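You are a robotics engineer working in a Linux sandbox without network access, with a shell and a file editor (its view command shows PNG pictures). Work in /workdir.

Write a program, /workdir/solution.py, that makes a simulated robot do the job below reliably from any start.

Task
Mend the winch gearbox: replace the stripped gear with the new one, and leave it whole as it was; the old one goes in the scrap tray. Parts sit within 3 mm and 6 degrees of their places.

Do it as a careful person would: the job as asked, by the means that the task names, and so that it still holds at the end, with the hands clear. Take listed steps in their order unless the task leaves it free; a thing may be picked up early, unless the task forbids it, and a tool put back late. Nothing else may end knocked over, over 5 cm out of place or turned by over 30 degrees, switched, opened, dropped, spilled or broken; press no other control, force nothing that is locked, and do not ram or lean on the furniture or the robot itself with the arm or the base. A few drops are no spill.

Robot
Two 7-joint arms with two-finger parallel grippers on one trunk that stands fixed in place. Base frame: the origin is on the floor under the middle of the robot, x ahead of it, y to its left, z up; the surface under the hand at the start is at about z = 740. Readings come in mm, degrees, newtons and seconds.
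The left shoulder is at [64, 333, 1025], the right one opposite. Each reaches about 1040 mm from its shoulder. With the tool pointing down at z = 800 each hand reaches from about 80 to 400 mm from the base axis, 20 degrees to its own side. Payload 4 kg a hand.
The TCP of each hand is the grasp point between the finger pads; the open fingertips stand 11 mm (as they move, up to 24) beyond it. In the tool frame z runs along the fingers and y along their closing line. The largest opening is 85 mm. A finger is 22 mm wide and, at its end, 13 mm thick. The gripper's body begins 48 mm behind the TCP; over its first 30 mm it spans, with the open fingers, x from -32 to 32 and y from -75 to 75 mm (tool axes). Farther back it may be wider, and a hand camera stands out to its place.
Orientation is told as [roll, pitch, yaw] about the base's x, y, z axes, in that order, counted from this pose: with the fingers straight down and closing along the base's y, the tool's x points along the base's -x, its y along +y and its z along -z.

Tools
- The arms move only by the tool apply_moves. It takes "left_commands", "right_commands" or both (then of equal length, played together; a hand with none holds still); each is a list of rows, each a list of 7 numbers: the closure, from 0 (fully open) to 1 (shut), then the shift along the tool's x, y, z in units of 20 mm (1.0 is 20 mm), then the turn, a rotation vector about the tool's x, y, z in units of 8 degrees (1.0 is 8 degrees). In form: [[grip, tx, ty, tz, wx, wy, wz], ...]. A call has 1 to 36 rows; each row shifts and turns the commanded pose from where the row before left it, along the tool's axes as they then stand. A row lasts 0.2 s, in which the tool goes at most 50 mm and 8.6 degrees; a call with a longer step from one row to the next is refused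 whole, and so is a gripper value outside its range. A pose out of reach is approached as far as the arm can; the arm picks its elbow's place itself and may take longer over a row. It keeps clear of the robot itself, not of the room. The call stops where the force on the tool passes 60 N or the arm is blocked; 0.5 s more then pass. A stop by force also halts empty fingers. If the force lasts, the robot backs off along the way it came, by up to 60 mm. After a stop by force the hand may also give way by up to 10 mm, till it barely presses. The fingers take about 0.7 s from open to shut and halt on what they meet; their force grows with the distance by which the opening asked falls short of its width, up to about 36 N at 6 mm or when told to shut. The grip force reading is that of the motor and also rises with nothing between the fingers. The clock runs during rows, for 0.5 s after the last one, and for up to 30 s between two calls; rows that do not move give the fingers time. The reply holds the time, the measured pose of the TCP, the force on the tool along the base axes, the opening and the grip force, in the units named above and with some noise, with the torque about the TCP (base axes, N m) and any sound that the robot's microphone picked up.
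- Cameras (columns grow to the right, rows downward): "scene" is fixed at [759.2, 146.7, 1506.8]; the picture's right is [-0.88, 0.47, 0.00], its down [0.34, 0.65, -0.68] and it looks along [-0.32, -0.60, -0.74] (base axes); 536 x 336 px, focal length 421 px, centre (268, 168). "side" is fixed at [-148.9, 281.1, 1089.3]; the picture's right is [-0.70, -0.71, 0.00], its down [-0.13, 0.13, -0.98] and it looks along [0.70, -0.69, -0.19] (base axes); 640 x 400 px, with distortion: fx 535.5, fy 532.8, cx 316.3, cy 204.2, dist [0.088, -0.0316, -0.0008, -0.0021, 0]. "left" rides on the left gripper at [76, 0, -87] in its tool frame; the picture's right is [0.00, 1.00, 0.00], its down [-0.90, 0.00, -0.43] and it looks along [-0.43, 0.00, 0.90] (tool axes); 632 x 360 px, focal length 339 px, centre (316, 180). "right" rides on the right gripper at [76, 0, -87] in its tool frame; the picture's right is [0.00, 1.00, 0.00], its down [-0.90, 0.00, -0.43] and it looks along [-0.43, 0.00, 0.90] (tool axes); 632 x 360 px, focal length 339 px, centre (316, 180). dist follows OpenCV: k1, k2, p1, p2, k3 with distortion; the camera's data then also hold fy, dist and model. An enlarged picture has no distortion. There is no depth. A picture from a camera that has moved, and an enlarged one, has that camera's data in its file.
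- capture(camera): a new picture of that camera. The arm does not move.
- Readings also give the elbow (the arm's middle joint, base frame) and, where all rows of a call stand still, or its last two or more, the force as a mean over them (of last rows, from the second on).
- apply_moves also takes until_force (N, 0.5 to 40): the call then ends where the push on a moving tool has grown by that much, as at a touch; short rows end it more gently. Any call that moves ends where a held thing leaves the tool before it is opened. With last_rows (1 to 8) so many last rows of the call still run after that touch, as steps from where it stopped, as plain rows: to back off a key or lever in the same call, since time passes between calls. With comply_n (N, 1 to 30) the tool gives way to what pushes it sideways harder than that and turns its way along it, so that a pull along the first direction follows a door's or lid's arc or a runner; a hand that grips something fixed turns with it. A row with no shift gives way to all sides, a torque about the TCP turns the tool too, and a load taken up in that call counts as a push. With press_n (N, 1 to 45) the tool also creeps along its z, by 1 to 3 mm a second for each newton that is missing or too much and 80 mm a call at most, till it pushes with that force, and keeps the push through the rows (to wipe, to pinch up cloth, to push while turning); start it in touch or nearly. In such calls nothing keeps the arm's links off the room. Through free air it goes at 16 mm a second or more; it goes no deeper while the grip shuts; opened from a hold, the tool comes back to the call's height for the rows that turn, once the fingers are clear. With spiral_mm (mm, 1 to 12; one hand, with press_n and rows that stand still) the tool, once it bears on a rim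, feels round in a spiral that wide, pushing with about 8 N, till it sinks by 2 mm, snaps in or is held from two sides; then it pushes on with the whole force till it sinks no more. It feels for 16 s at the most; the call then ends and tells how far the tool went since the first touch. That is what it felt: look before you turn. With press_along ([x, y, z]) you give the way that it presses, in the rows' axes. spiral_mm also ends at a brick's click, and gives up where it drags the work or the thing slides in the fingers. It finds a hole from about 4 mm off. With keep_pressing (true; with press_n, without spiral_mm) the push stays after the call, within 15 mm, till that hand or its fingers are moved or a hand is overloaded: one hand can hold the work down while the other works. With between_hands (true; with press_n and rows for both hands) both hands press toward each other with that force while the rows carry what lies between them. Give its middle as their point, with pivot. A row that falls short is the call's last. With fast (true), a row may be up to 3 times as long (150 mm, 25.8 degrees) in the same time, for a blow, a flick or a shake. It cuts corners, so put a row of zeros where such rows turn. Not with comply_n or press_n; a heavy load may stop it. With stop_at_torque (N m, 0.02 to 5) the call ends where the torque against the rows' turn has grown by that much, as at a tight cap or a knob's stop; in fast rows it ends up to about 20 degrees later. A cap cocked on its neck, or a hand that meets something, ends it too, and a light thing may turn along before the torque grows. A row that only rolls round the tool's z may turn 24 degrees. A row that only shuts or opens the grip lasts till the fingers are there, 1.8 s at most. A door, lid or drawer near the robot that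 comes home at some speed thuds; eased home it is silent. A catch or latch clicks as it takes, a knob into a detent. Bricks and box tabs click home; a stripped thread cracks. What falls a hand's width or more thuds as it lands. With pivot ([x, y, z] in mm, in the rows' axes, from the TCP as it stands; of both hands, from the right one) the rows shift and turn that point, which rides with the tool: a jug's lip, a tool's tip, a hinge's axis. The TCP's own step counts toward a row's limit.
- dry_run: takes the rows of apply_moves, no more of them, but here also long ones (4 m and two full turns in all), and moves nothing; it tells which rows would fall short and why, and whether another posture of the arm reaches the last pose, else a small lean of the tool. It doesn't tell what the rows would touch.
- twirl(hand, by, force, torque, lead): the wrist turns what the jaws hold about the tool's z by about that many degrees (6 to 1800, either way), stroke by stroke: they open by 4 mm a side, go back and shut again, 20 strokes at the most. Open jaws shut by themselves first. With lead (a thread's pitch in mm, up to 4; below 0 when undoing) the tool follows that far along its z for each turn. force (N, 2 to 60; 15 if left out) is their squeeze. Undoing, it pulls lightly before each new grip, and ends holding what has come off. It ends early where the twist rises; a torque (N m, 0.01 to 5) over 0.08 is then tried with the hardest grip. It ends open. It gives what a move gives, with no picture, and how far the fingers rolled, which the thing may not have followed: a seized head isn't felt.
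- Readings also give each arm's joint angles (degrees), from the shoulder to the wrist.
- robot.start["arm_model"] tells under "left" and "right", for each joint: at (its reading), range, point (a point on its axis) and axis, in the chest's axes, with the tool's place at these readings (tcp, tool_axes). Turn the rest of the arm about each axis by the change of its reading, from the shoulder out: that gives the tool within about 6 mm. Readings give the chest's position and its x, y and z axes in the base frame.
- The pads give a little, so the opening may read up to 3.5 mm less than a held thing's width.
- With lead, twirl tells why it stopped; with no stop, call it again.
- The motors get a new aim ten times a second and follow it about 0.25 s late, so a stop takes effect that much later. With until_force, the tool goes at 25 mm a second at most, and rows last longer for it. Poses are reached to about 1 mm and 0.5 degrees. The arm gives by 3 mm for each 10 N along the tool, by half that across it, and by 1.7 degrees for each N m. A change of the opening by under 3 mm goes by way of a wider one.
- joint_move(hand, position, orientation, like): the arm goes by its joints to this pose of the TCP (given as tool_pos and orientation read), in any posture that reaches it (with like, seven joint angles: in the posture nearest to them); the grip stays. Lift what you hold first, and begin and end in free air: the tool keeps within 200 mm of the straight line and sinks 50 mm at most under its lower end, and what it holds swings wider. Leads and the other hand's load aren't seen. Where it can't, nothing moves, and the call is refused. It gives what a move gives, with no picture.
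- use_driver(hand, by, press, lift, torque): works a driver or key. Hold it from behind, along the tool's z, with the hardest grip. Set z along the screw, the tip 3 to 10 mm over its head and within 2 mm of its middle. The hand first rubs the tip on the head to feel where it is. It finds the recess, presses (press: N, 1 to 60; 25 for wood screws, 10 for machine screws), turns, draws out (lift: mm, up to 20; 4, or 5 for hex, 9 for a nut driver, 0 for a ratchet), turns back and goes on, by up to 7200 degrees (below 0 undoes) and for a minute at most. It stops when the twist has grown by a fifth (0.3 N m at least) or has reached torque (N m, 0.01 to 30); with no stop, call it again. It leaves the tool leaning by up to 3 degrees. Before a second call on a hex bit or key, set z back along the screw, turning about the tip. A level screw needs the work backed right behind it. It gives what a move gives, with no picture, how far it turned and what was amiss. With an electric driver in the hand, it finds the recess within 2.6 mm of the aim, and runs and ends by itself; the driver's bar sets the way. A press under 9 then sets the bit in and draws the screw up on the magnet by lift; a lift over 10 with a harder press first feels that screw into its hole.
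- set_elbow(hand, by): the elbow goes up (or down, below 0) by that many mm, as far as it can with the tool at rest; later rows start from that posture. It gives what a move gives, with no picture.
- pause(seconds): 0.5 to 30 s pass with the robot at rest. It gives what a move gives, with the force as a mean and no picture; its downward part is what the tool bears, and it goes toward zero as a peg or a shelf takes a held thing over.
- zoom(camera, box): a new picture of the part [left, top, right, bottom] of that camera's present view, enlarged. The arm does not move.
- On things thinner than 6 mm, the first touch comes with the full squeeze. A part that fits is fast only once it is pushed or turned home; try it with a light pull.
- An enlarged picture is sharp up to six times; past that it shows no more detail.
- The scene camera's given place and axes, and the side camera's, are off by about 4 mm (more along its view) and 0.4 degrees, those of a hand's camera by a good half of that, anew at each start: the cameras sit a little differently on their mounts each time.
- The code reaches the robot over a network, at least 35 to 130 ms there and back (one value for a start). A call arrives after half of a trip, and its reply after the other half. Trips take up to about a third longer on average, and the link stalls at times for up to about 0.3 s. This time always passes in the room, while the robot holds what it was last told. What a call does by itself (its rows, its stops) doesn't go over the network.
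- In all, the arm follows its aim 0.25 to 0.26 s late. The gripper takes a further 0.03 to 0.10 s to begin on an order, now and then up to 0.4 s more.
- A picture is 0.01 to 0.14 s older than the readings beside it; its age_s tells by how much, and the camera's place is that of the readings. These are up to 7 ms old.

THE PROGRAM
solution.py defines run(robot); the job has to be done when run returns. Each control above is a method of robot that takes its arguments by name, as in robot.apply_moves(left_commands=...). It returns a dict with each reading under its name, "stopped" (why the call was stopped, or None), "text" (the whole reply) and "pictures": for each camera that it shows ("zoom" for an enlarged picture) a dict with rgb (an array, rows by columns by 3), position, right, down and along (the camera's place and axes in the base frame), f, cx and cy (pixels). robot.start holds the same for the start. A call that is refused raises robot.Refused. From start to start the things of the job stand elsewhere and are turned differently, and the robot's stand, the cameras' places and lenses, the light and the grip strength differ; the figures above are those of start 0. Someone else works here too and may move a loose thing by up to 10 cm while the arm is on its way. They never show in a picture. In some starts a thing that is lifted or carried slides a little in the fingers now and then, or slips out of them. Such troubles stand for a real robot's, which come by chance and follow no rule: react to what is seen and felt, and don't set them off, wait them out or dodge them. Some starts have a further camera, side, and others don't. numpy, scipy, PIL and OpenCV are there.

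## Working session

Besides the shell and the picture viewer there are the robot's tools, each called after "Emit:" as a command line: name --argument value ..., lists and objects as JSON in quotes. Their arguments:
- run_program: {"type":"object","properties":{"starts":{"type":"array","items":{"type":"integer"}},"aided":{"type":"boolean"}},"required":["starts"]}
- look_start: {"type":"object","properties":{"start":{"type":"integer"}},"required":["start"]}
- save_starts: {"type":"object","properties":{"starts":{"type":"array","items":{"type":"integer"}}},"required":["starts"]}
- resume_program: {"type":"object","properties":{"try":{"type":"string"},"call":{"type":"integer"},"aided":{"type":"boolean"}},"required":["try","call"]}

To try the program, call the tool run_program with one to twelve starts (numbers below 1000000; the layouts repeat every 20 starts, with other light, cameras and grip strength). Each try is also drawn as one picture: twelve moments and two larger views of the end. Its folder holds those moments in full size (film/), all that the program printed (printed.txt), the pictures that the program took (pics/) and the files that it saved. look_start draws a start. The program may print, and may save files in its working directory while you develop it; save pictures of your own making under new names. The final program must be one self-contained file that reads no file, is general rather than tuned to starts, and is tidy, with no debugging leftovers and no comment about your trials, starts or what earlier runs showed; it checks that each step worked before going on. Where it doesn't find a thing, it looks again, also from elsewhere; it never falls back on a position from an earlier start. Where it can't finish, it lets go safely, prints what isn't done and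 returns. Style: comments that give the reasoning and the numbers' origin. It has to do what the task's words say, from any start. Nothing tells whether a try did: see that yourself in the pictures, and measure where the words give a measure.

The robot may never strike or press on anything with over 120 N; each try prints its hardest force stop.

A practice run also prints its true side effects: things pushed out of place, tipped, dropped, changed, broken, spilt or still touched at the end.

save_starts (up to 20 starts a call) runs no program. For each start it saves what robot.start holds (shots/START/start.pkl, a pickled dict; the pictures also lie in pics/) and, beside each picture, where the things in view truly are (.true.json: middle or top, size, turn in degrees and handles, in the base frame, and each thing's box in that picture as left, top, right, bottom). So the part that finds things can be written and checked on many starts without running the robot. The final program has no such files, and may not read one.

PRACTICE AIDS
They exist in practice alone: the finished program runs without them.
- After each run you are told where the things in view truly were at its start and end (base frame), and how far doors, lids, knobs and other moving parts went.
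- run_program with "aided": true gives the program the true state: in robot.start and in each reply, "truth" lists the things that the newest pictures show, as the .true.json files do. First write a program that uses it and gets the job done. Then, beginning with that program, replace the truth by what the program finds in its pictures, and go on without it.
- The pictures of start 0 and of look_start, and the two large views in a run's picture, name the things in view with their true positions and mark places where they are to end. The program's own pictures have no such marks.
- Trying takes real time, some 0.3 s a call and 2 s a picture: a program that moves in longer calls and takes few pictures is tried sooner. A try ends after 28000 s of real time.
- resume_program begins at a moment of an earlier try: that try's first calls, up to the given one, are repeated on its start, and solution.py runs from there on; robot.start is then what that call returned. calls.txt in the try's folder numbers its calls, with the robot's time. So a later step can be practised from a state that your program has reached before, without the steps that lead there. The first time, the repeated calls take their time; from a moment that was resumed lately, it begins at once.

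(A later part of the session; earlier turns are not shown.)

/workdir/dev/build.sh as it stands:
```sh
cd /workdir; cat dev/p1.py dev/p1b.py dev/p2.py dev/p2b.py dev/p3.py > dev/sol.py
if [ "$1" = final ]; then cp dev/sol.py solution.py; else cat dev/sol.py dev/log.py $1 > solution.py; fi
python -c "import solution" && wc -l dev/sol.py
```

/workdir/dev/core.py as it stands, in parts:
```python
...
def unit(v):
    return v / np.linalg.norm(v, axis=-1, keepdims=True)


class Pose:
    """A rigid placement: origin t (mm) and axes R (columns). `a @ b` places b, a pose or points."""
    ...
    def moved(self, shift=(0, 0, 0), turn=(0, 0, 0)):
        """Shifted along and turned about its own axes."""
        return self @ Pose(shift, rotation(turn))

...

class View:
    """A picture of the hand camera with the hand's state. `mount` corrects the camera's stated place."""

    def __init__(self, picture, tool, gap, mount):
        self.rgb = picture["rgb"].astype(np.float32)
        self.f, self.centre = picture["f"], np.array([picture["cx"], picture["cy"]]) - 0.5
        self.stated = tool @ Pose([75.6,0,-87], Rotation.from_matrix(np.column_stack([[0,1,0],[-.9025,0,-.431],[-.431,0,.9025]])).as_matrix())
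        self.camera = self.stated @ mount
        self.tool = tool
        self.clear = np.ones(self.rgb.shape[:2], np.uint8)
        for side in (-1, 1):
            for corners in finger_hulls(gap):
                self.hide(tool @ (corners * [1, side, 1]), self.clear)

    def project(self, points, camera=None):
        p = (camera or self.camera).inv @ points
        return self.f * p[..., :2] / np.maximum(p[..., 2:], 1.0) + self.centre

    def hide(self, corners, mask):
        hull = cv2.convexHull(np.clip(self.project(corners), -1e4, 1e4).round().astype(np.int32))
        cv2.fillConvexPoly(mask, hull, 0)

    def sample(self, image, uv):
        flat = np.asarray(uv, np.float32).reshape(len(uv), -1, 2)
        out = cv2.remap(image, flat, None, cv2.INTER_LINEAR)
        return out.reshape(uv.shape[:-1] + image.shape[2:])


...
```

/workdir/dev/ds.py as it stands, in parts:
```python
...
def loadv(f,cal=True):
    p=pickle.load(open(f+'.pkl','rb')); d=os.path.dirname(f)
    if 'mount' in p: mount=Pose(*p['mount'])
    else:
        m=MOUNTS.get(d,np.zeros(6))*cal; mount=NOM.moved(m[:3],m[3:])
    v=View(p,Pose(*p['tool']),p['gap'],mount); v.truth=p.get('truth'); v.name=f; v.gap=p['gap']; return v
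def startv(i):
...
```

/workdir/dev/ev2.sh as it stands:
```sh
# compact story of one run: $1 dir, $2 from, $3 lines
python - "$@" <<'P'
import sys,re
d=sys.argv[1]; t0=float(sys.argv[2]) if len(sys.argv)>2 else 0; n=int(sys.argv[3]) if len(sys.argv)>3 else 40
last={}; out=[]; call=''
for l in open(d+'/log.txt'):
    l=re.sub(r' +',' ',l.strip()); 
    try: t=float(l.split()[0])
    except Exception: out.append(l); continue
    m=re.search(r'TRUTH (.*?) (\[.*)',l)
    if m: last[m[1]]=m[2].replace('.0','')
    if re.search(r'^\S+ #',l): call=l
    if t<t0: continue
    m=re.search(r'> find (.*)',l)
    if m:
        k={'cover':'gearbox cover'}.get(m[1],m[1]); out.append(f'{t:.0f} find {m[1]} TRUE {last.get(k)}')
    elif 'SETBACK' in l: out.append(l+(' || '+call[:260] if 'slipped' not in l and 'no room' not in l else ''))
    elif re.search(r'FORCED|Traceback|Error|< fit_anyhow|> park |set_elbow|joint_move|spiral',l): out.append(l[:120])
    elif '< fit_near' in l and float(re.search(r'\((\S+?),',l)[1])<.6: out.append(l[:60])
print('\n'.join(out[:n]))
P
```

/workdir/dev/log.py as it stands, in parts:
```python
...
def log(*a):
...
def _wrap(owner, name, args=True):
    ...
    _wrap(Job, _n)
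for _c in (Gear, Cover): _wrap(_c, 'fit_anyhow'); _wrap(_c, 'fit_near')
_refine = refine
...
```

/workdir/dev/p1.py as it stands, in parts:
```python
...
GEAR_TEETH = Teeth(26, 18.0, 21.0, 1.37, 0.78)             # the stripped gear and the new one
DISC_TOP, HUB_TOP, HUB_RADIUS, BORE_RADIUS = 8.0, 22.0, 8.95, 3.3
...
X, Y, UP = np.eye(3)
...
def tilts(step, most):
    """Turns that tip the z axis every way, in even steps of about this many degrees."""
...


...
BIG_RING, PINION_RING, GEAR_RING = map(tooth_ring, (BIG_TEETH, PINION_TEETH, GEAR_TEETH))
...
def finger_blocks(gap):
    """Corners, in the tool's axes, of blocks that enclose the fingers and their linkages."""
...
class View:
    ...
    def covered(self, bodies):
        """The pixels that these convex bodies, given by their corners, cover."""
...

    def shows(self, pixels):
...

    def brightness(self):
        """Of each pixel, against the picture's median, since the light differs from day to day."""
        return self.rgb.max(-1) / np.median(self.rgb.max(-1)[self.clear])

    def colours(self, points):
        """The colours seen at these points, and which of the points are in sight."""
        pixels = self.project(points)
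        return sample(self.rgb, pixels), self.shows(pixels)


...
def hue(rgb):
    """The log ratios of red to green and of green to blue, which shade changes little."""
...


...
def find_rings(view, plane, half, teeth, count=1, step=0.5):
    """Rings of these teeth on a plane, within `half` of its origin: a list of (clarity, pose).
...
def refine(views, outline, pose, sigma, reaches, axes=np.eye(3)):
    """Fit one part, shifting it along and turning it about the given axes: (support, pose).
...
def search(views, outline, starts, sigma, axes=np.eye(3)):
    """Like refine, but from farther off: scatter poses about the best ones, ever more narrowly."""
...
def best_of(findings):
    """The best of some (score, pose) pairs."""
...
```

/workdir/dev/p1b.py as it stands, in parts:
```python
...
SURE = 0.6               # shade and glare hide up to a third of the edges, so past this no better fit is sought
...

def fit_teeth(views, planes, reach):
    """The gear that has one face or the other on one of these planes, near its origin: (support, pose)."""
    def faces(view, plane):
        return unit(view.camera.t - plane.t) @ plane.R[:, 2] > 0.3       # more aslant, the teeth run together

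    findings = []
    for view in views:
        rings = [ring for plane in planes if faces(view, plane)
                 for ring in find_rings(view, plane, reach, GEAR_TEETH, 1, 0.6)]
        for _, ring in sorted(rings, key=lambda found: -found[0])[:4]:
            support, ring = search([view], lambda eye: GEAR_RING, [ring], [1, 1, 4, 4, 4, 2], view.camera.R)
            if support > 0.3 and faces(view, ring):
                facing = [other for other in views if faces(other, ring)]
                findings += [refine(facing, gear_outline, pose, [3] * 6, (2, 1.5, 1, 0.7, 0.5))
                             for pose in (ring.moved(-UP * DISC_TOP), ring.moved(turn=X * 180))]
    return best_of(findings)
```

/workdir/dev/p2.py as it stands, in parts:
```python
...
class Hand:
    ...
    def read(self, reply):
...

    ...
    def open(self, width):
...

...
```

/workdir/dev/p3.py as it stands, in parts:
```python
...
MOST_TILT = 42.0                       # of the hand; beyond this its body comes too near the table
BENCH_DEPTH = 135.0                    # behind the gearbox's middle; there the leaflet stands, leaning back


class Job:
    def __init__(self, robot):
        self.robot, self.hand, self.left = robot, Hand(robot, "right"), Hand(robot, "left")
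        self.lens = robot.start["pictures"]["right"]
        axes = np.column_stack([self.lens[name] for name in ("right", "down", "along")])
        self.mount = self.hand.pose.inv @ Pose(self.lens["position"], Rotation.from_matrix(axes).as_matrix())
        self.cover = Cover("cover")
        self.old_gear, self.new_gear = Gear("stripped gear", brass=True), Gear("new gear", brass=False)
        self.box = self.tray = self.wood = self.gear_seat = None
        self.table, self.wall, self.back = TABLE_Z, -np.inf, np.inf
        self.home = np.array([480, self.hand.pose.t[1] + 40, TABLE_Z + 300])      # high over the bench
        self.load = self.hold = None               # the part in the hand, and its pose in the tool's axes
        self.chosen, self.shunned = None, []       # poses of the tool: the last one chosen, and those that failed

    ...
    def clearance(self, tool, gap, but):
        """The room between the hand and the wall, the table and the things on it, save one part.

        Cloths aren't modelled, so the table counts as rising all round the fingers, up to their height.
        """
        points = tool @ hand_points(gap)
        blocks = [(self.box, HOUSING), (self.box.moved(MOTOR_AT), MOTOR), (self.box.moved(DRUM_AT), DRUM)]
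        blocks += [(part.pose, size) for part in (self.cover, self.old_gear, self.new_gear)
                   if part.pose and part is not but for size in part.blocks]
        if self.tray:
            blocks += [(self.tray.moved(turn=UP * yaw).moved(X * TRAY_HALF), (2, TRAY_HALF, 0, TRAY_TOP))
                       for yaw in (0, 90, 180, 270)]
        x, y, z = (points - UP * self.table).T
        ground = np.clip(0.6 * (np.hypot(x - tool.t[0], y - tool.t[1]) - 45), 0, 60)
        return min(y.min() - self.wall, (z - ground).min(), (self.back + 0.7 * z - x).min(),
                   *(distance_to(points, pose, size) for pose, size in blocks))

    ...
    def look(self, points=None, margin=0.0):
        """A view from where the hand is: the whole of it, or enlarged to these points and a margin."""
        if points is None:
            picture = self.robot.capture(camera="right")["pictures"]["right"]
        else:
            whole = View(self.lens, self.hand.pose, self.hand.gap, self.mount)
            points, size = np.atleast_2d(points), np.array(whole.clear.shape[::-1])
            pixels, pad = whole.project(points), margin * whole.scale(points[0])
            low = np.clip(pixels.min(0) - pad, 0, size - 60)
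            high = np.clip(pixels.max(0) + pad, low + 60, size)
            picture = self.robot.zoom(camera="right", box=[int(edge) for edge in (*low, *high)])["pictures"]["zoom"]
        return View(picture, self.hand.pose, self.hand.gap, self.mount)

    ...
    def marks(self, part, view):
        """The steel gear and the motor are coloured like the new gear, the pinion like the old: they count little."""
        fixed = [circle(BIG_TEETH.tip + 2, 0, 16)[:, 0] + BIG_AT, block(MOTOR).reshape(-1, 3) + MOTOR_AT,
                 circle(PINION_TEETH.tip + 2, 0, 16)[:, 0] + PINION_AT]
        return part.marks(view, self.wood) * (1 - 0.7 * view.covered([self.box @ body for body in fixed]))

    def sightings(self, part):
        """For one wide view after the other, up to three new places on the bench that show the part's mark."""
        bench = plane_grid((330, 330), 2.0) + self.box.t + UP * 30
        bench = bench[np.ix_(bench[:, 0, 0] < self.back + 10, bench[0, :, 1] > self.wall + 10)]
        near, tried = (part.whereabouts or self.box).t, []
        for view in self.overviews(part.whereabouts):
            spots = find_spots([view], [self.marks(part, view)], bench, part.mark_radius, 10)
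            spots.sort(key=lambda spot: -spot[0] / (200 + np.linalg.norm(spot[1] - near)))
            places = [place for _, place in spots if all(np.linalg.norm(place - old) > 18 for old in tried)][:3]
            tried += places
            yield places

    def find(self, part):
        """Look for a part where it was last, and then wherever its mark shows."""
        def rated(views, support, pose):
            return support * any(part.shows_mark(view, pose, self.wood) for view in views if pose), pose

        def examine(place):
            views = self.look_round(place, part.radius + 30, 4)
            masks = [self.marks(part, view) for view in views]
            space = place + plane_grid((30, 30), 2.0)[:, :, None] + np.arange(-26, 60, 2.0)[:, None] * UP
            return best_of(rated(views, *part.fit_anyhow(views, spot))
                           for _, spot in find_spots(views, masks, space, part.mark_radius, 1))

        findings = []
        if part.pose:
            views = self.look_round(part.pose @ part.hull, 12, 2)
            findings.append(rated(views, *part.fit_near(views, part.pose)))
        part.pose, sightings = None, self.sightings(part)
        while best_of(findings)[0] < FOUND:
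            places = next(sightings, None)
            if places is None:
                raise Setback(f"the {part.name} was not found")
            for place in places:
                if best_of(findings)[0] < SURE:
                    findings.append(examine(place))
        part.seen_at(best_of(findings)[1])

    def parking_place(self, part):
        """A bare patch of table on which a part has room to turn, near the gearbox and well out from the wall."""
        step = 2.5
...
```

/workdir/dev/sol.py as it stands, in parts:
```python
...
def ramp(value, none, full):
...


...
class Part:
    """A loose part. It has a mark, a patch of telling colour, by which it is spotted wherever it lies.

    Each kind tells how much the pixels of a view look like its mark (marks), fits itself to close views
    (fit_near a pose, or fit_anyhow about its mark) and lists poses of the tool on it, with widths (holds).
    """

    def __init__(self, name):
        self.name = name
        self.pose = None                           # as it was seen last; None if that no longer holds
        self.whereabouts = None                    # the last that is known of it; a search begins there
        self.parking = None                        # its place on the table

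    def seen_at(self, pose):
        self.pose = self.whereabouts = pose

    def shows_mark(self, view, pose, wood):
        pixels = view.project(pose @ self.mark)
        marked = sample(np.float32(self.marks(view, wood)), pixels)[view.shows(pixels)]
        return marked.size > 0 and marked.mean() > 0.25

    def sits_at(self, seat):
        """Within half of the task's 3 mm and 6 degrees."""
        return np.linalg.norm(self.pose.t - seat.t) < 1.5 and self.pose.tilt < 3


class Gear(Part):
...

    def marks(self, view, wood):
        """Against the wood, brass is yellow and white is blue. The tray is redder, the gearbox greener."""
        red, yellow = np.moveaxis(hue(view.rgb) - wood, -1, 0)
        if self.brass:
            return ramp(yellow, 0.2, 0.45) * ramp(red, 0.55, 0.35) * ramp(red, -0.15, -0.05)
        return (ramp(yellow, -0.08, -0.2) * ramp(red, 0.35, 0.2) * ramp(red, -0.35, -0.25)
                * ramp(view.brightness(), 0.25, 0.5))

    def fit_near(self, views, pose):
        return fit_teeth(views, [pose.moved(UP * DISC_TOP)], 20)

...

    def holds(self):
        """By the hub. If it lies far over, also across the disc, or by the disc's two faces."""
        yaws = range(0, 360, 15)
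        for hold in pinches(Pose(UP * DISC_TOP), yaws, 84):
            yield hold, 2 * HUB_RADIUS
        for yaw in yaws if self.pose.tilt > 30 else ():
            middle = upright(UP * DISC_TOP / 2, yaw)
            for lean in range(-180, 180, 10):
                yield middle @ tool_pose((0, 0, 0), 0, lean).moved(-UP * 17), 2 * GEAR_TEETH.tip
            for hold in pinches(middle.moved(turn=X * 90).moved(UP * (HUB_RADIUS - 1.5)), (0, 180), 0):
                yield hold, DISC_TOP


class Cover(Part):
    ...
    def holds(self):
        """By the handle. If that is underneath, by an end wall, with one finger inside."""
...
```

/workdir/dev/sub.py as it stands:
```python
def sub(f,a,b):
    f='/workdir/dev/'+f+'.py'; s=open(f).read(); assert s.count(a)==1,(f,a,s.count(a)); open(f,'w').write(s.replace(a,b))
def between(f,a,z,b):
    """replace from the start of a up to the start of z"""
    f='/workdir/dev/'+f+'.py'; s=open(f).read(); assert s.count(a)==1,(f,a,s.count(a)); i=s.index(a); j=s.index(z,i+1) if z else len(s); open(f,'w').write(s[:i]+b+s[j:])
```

Emit:
run_program --starts '[600,601,603,604,606,609,611,613,615,616,617,618]' --aided true

```text
start 600: the program ran to its end; ended at 367 s after 198 calls; force stops 0; side effects: none; picture: runs/027_start600/film.png
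truly, at the start (base frame, mm): new gear middle [376.0, -359.0, 751.0], turned 163.0 degrees; gearbox cover middle [538.0, -442.0, 800.0], turned -90.0 degrees; stripped gear middle [538.0, -428.0, 790.0], turned -90.0 degrees; scrap tray top [353.0, -488.0, 744.0], turned 45.0 degrees; folded orange t-shirt middle [405.0, -202.0, 771.0], turned -89.0 degrees; folded orange t-shirt middle [408.0, -198.0, 750.0], turned -91.0 degrees; microfiber cloth middle [594.0, -54.0, 759.0]; scrap tray middle [353.0, -488.0, 751.0], turned 45.0 degrees; scrap cup middle [758.0, -38.0, 770.0], turned -100.0 degrees
truly, at the end (base frame, mm): new gear middle [538.0, -428.0, 790.0], turned 146.0 degrees; gearbox cover middle [538.0, -442.0, 800.0], turned -90.0 degrees; stripped gear middle [351.0, -489.0, 755.0], turned -86.0 degrees; scrap tray top [353.0, -488.0, 744.0], turned 45.0 degrees; scrap tray middle [353.0, -488.0, 751.0], turned 45.0 degrees; folded orange t-shirt middle [405.0, -202.0, 771.0], turned -89.0 degrees; folded orange t-shirt middle [408.0, -198.0, 750.0], turned -91.0 degrees; microfiber cloth middle [594.0, -54.0, 759.0]
The gearbox is mended.

start 601: the program ran to its end; ended at 284 s after 151 calls; force stops 0; side effects: none; picture: runs/027_start601/film.png
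truly, at the start (base frame, mm): new gear middle [532.0, -450.0, 751.0], turned -6.0 degrees; gearbox cover middle [638.0, -442.0, 800.0], turned -90.0 degrees; stripped gear middle [638.0, -428.0, 790.0], turned -90.0 degrees; scrap tray top [422.0, -430.0, 744.0], turned -95.0 degrees; scrap tray middle [422.0, -430.0, 751.0], turned -95.0 degrees; folded orange t-shirt middle [505.0, -202.0, 771.0], turned -89.0 degrees; folded orange t-shirt middle [508.0, -198.0, 750.0], turned -91.0 degrees; microfiber cloth middle [694.0, -54.0, 759.0]
truly, at the end (base frame, mm): new gear middle [638.0, -428.0, 790.0], turned -7.0 degrees; gearbox cover middle [638.0, -443.0, 800.0], turned -90.0 degrees; stripped gear middle [417.0, -430.0, 755.0], turned -86.0 degrees; scrap tray top [422.0, -430.0, 744.0], turned -95.0 degrees; scrap tray middle [422.0, -430.0, 751.0], turned -95.0 degrees; folded orange t-shirt middle [505.0, -202.0, 771.0], turned -89.0 degrees; folded orange t-shirt middle [508.0, -198.0, 750.0], turned -91.0 degrees
The gearbox is mended.

start 603: the program ran to its end; ended at 1239 s after 417 calls; force stops 0; side effects: none; picture: runs/027_start603/film.png
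truly, at the start (base frame, mm): new gear middle [533.0, -263.0, 751.0], turned 163.0 degrees; gearbox cover middle [638.0, -342.0, 800.0], turned -90.0 degrees; stripped gear middle [638.0, -328.0, 790.0], turned -90.0 degrees; scrap tray top [468.0, -396.0, 744.0], turned -92.0 degrees; folded orange t-shirt middle [505.0, -102.0, 771.0], turned -89.0 degrees; folded orange t-shirt middle [508.0, -98.0, 750.0], turned -91.0 degrees; scrap tray middle [468.0, -396.0, 751.0], turned -92.0 degrees; microfiber cloth middle [694.0, 46.0, 759.0]; scrap cup middle [858.0, 62.0, 770.0], turned -100.0 degrees; gearbox leaflet middle [918.0, -231.0, 873.0], turned -88.0 degrees
truly, at the end (base frame, mm): new gear middle [638.0, -328.0, 790.0], turned 149.0 degrees; gearbox cover middle [638.0, -342.0, 800.0], turned -90.0 degrees; stripped gear middle [472.0, -399.0, 757.0], turned 26.0 degrees; scrap tray top [467.0, -396.0, 744.0], turned -92.0 degrees; scrap tray middle [467.0, -396.0, 751.0], turned -92.0 degrees; microfiber cloth middle [694.0, 46.0, 759.0]; folded orange t-shirt middle [505.0, -102.0, 771.0], turned -89.0 degrees; folded orange t-shirt middle [508.0, -98.0, 750.0], turned -91.0 degrees; scrap cup middle [858.0, 62.0, 770.0], turned -100.0 degrees
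The gearbox is mended.

start 604: the program ran to its end; ended at 363 s after 198 calls; force stops 0; side effects: none; picture: runs/027_start604/film.png
truly, at the start (base frame, mm): new gear middle [434.0, -418.0, 751.0], turned -95.0 degrees; gearbox cover middle [538.0, -492.0, 800.0], turned -90.0 degrees; stripped gear middle [538.0, -478.0, 790.0], turned -90.0 degrees; scrap tray top [399.0, -545.0, 744.0], turned -95.0 degrees; scrap tray middle [399.0, -545.0, 751.0], turned -95.0 degrees; folded orange t-shirt middle [405.0, -252.0, 771.0], turned -89.0 degrees; folded orange t-shirt middle [408.0, -248.0, 750.0], turned -91.0 degrees; microfiber cloth middle [594.0, -104.0, 759.0]
truly, at the end (base frame, mm): new gear middle [538.0, -479.0, 790.0], turned -115.0 degrees; gearbox cover middle [538.0, -493.0, 800.0], turned -90.0 degrees; stripped gear middle [399.0, -545.0, 755.0], turned -112.0 degrees; scrap tray top [398.0, -545.0, 744.0], turned -95.0 degrees; scrap tray middle [398.0, -545.0, 751.0], turned -95.0 degrees; folded orange t-shirt middle [405.0, -252.0, 771.0], turned -89.0 degrees; folded orange t-shirt middle [408.0, -248.0, 750.0], turned -91.0 degrees
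The gearbox is mended.

start 606: the program ran to its end; ended at 378 s after 202 calls; force stops 0; side effects: none; picture: runs/027_start606/film.png
truly, at the start (base frame, mm): new gear middle [449.0, -473.0, 751.0], turned -123.0 degrees; gearbox cover middle [538.0, -392.0, 800.0], turned -90.0 degrees; stripped gear middle [538.0, -378.0, 790.0], turned -90.0 degrees; scrap tray top [321.0, -421.0, 744.0], turned 144.0 degrees; folded orange t-shirt middle [405.0, -152.0, 771.0], turned -89.0 degrees; folded orange t-shirt middle [408.0, -148.0, 750.0], turned -91.0 degrees; scrap tray middle [321.0, -421.0, 751.0], turned 144.0 degrees; microfiber cloth middle [594.0, -4.0, 759.0]
truly, at the end (base frame, mm): new gear middle [538.0, -379.0, 790.0], turned -118.0 degrees; gearbox cover middle [538.0, -393.0, 800.0], turned -90.0 degrees; stripped gear middle [319.0, -421.0, 755.0], turned -86.0 degrees; scrap tray top [321.0, -421.0, 744.0], turned 144.0 degrees; scrap tray middle [321.0, -421.0, 751.0], turned 144.0 degrees; folded orange t-shirt middle [405.0, -152.0, 771.0], turned -89.0 degrees; folded orange t-shirt middle [408.0, -148.0, 750.0], turned -91.0 degrees; microfiber cloth middle [594.0, -4.0, 759.0]
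The gearbox is mended.

start 609: the program ran to its end; ended at 816 s after 317 calls; force stops 0; side effects: none; picture: runs/027_start609/film.png
truly, at the start (base frame, mm): new gear middle [462.0, -326.0, 751.0], turned 176.0 degrees; gearbox cover middle [538.0, -342.0, 800.0], turned -90.0 degrees; stripped gear middle [538.0, -328.0, 790.0], turned -90.0 degrees; scrap tray top [331.0, -319.0, 744.0], turned -121.0 degrees; folded orange t-shirt middle [405.0, -102.0, 771.0], turned -89.0 degrees; folded orange t-shirt middle [408.0, -98.0, 750.0], turned -91.0 degrees; microfiber cloth middle [594.0, 46.0, 759.0]; scrap tray middle [331.0, -319.0, 751.0], turned -121.0 degrees; gearbox leaflet middle [811.0, -228.0, 873.0], turned -88.0 degrees; scrap cup middle [758.0, 62.0, 770.0], turned -100.0 degrees
truly, at the end (base frame, mm): new gear middle [538.0, -329.0, 790.0], turned 173.0 degrees; gearbox cover middle [538.0, -343.0, 800.0], turned -90.0 degrees; stripped gear middle [333.0, -332.0, 763.0], turned 0.0 degrees; scrap tray top [331.0, -319.0, 744.0], turned -121.0 degrees; scrap tray middle [331.0, -319.0, 751.0], turned -121.0 degrees; folded orange t-shirt middle [405.0, -102.0, 771.0], turned -89.0 degrees; microfiber cloth middle [594.0, 46.0, 759.0]; folded orange t-shirt middle [408.0, -98.0, 750.0], turned -91.0 degrees; scrap cup middle [758.0, 62.0, 770.0], turned -100.0 degrees
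The gearbox is mended.

start 611: the program ran to its end; ended at 532 s after 237 calls; force stops 0; side effects: none; picture: runs/027_start611/film.png
truly, at the start (base frame, mm): new gear middle [516.0, -556.0, 751.0], turned -22.0 degrees; gearbox cover middle [588.0, -492.0, 800.0], turned -90.0 degrees; stripped gear middle [588.0, -478.0, 790.0], turned -90.0 degrees; scrap tray top [403.0, -466.0, 744.0], turned -34.0 degrees; folded orange t-shirt middle [455.0, -252.0, 771.0], turned -89.0 degrees; folded orange t-shirt middle [458.0, -248.0, 750.0], turned -91.0 degrees; microfiber cloth middle [644.0, -104.0, 759.0]; scrap tray middle [403.0, -466.0, 751.0], turned -34.0 degrees; scrap cup middle [808.0, -88.0, 770.0], turned -100.0 degrees
truly, at the end (base frame, mm): new gear middle [588.0, -479.0, 790.0], turned 20.0 degrees; gearbox cover middle [588.0, -492.0, 800.0], turned -90.0 degrees; stripped gear middle [409.0, -466.0, 757.0], turned 121.0 degrees; scrap tray top [407.0, -466.0, 744.0], turned -31.0 degrees; scrap tray middle [407.0, -466.0, 751.0], turned -31.0 degrees; folded orange t-shirt middle [455.0, -252.0, 771.0], turned -89.0 degrees; folded orange t-shirt middle [458.0, -248.0, 750.0], turned -91.0 degrees
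The gearbox is mended.

start 613: the program ran to its end; ended at 287 s after 153 calls; force stops 0; side effects: none; picture: runs/027_start613/film.png
truly, at the start (base frame, mm): new gear middle [570.0, -308.0, 751.0], turned 178.0 degrees; gearbox cover middle [688.0, -392.0, 800.0], turned -90.0 degrees; stripped gear middle [688.0, -378.0, 790.0], turned -90.0 degrees; scrap tray top [547.0, -435.0, 744.0], turned -68.0 degrees; folded orange t-shirt middle [555.0, -152.0, 771.0], turned -89.0 degrees; folded orange t-shirt middle [558.0, -148.0, 750.0], turned -91.0 degrees; scrap tray middle [547.0, -435.0, 751.0], turned -68.0 degrees; microfiber cloth middle [744.0, -4.0, 759.0]
truly, at the end (base frame, mm): new gear middle [688.0, -379.0, 790.0], turned 173.0 degrees; gearbox cover middle [688.0, -393.0, 800.0], turned -90.0 degrees; stripped gear middle [547.0, -435.0, 755.0], turned -86.0 degrees; scrap tray top [547.0, -435.0, 744.0], turned -68.0 degrees; scrap tray middle [547.0, -435.0, 751.0], turned -68.0 degrees; folded orange t-shirt middle [555.0, -152.0, 771.0], turned -89.0 degrees; folded orange t-shirt middle [558.0, -148.0, 750.0], turned -91.0 degrees
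The gearbox is mended.

start 615: the program ran to its end; ended at 359 s after 191 calls; force stops 0; side effects: none; picture: runs/027_start615/film.png
truly, at the start (base frame, mm): new gear middle [379.0, -260.0, 751.0], turned -176.0 degrees; gearbox cover middle [538.0, -342.0, 800.0], turned -90.0 degrees; stripped gear middle [538.0, -328.0, 790.0], turned -90.0 degrees; scrap tray top [365.0, -393.0, 744.0], turned -77.0 degrees; scrap tray middle [365.0, -393.0, 751.0], turned -77.0 degrees; microfiber cloth middle [594.0, 46.0, 759.0]; folded orange t-shirt middle [405.0, -102.0, 771.0], turned -89.0 degrees; folded orange t-shirt middle [408.0, -98.0, 750.0], turned -91.0 degrees; scrap cup middle [758.0, 62.0, 770.0], turned -100.0 degrees; gearbox leaflet middle [810.0, -227.0, 873.0], turned -83.0 degrees
truly, at the end (base frame, mm): new gear middle [538.0, -329.0, 790.0], turned -172.0 degrees; gearbox cover middle [538.0, -342.0, 800.0], turned -90.0 degrees; stripped gear middle [364.0, -393.0, 755.0], turned -66.0 degrees; scrap tray top [365.0, -393.0, 744.0], turned -77.0 degrees; scrap tray middle [365.0, -393.0, 751.0], turned -77.0 degrees; folded orange t-shirt middle [405.0, -102.0, 771.0], turned -89.0 degrees; folded orange t-shirt middle [408.0, -98.0, 750.0], turned -91.0 degrees; microfiber cloth middle [594.0, 46.0, 759.0]; scrap cup middle [758.0, 62.0, 770.0], turned -100.0 degrees
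The gearbox is mended.

start 616: the program ran to its end; ended at 414 s after 223 calls; force stops 0; side effects: none; picture: runs/027_start616/film.png
truly, at the start (base frame, mm): new gear middle [273.0, -317.0, 751.0], turned -100.0 degrees; gearbox cover middle [488.0, -392.0, 800.0], turned -90.0 degrees; stripped gear middle [488.0, -378.0, 790.0], turned -90.0 degrees; scrap tray top [346.0, -428.0, 744.0], turned 106.0 degrees; folded orange t-shirt middle [355.0, -152.0, 771.0], turned -89.0 degrees; folded orange t-shirt middle [358.0, -148.0, 750.0], turned -91.0 degrees; scrap tray middle [346.0, -428.0, 751.0], turned 106.0 degrees; microfiber cloth middle [544.0, -4.0, 759.0]; scrap cup middle [708.0, 12.0, 770.0], turned -100.0 degrees
truly, at the end (base frame, mm): new gear middle [488.0, -379.0, 790.0], turned -90.0 degrees; gearbox cover middle [488.0, -392.0, 800.0], turned -90.0 degrees; stripped gear middle [359.0, -431.0, 755.0], turned -178.0 degrees; scrap tray top [346.0, -428.0, 744.0], turned 106.0 degrees; scrap tray middle [346.0, -428.0, 751.0], turned 106.0 degrees; folded orange t-shirt middle [355.0, -152.0, 771.0], turned -89.0 degrees; folded orange t-shirt middle [358.0, -148.0, 750.0], turned -91.0 degrees; microfiber cloth middle [544.0, -4.0, 759.0]
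The gearbox is mended.

start 617: the program ran to its end; ended at 266 s after 106 calls; force stops 0; side effects: none; picture: runs/027_start617/film.png
truly, at the start (base frame, mm): new gear middle [255.0, -486.0, 751.0], turned -115.0 degrees; gearbox cover middle [488.0, -442.0, 800.0], turned -90.0 degrees; stripped gear middle [488.0, -428.0, 790.0], turned -90.0 degrees; scrap tray top [380.0, -409.0, 744.0], turned -52.0 degrees; microfiber cloth middle [544.0, -54.0, 759.0]; scrap tray middle [380.0, -409.0, 751.0], turned -52.0 degrees; scrap cup middle [708.0, -38.0, 770.0], turned -100.0 degrees; folded orange t-shirt middle [355.0, -202.0, 771.0], turned -89.0 degrees; folded orange t-shirt middle [358.0, -198.0, 750.0], turned -91.0 degrees
truly, at the end (base frame, mm): new gear middle [255.0, -486.0, 751.0], turned -115.0 degrees; gearbox cover middle [638.0, -343.0, 761.0], turned -88.0 degrees; stripped gear middle [488.0, -428.0, 790.0], turned -90.0 degrees; scrap tray top [380.0, -409.0, 744.0], turned -52.0 degrees; gearbox leaflet middle [767.0, -345.0, 873.0], turned -94.0 degrees; scrap tray middle [380.0, -409.0, 751.0], turned -52.0 degrees; folded orange t-shirt middle [355.0, -202.0, 771.0], turned -89.0 degrees; folded orange t-shirt middle [358.0, -198.0, 750.0], turned -91.0 degrees; microfiber cloth middle [544.0, -54.0, 759.0]; scrap cup middle [708.0, -38.0, 770.0], turned -100.0 degrees; cloth tray middle [573.0, 483.0, 752.0], turned -90.0 degrees
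Stopped, as the hand has no room for the cover. Not done: taking the cover off, scrapping the stripped gear, fitting the new gear, putting the cover back, a last look in the scrap tray

start 618: the program ran to its end; ended at 4281 s after 1215 calls; force stops 0; side effects: none; picture: runs/027_start618/film.png
truly, at the start (base frame, mm): new gear middle [369.0, -356.0, 751.0], turned -17.0 degrees; gearbox cover middle [538.0, -392.0, 800.0], turned -90.0 degrees; stripped gear middle [538.0, -378.0, 790.0], turned -90.0 degrees; scrap tray top [421.0, -462.0, 744.0], turned -2.0 degrees; scrap tray middle [421.0, -462.0, 751.0], turned -2.0 degrees; folded orange t-shirt middle [405.0, -152.0, 771.0], turned -89.0 degrees; folded orange t-shirt middle [408.0, -148.0, 750.0], turned -91.0 degrees; microfiber cloth middle [594.0, -4.0, 759.0]
truly, at the end (base frame, mm): new gear middle [366.0, -353.0, 751.0], turned -17.0 degrees; gearbox cover middle [606.0, -218.0, 762.0], turned -15.0 degrees; stripped gear middle [388.0, -375.0, 756.0], turned -152.0 degrees; scrap tray top [421.0, -462.0, 744.0], turned -2.0 degrees; folded orange t-shirt middle [405.0, -152.0, 771.0], turned -89.0 degrees; folded orange t-shirt middle [408.0, -148.0, 750.0], turned -91.0 degrees; scrap tray middle [421.0, -462.0, 751.0], turned -2.0 degrees; microfiber cloth middle [594.0, -4.0, 759.0]
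Stopped, as the stripped gear was not found. Not done: scrapping the stripped gear, fitting the new gear, putting the cover back, a last look in the scrap tray
```

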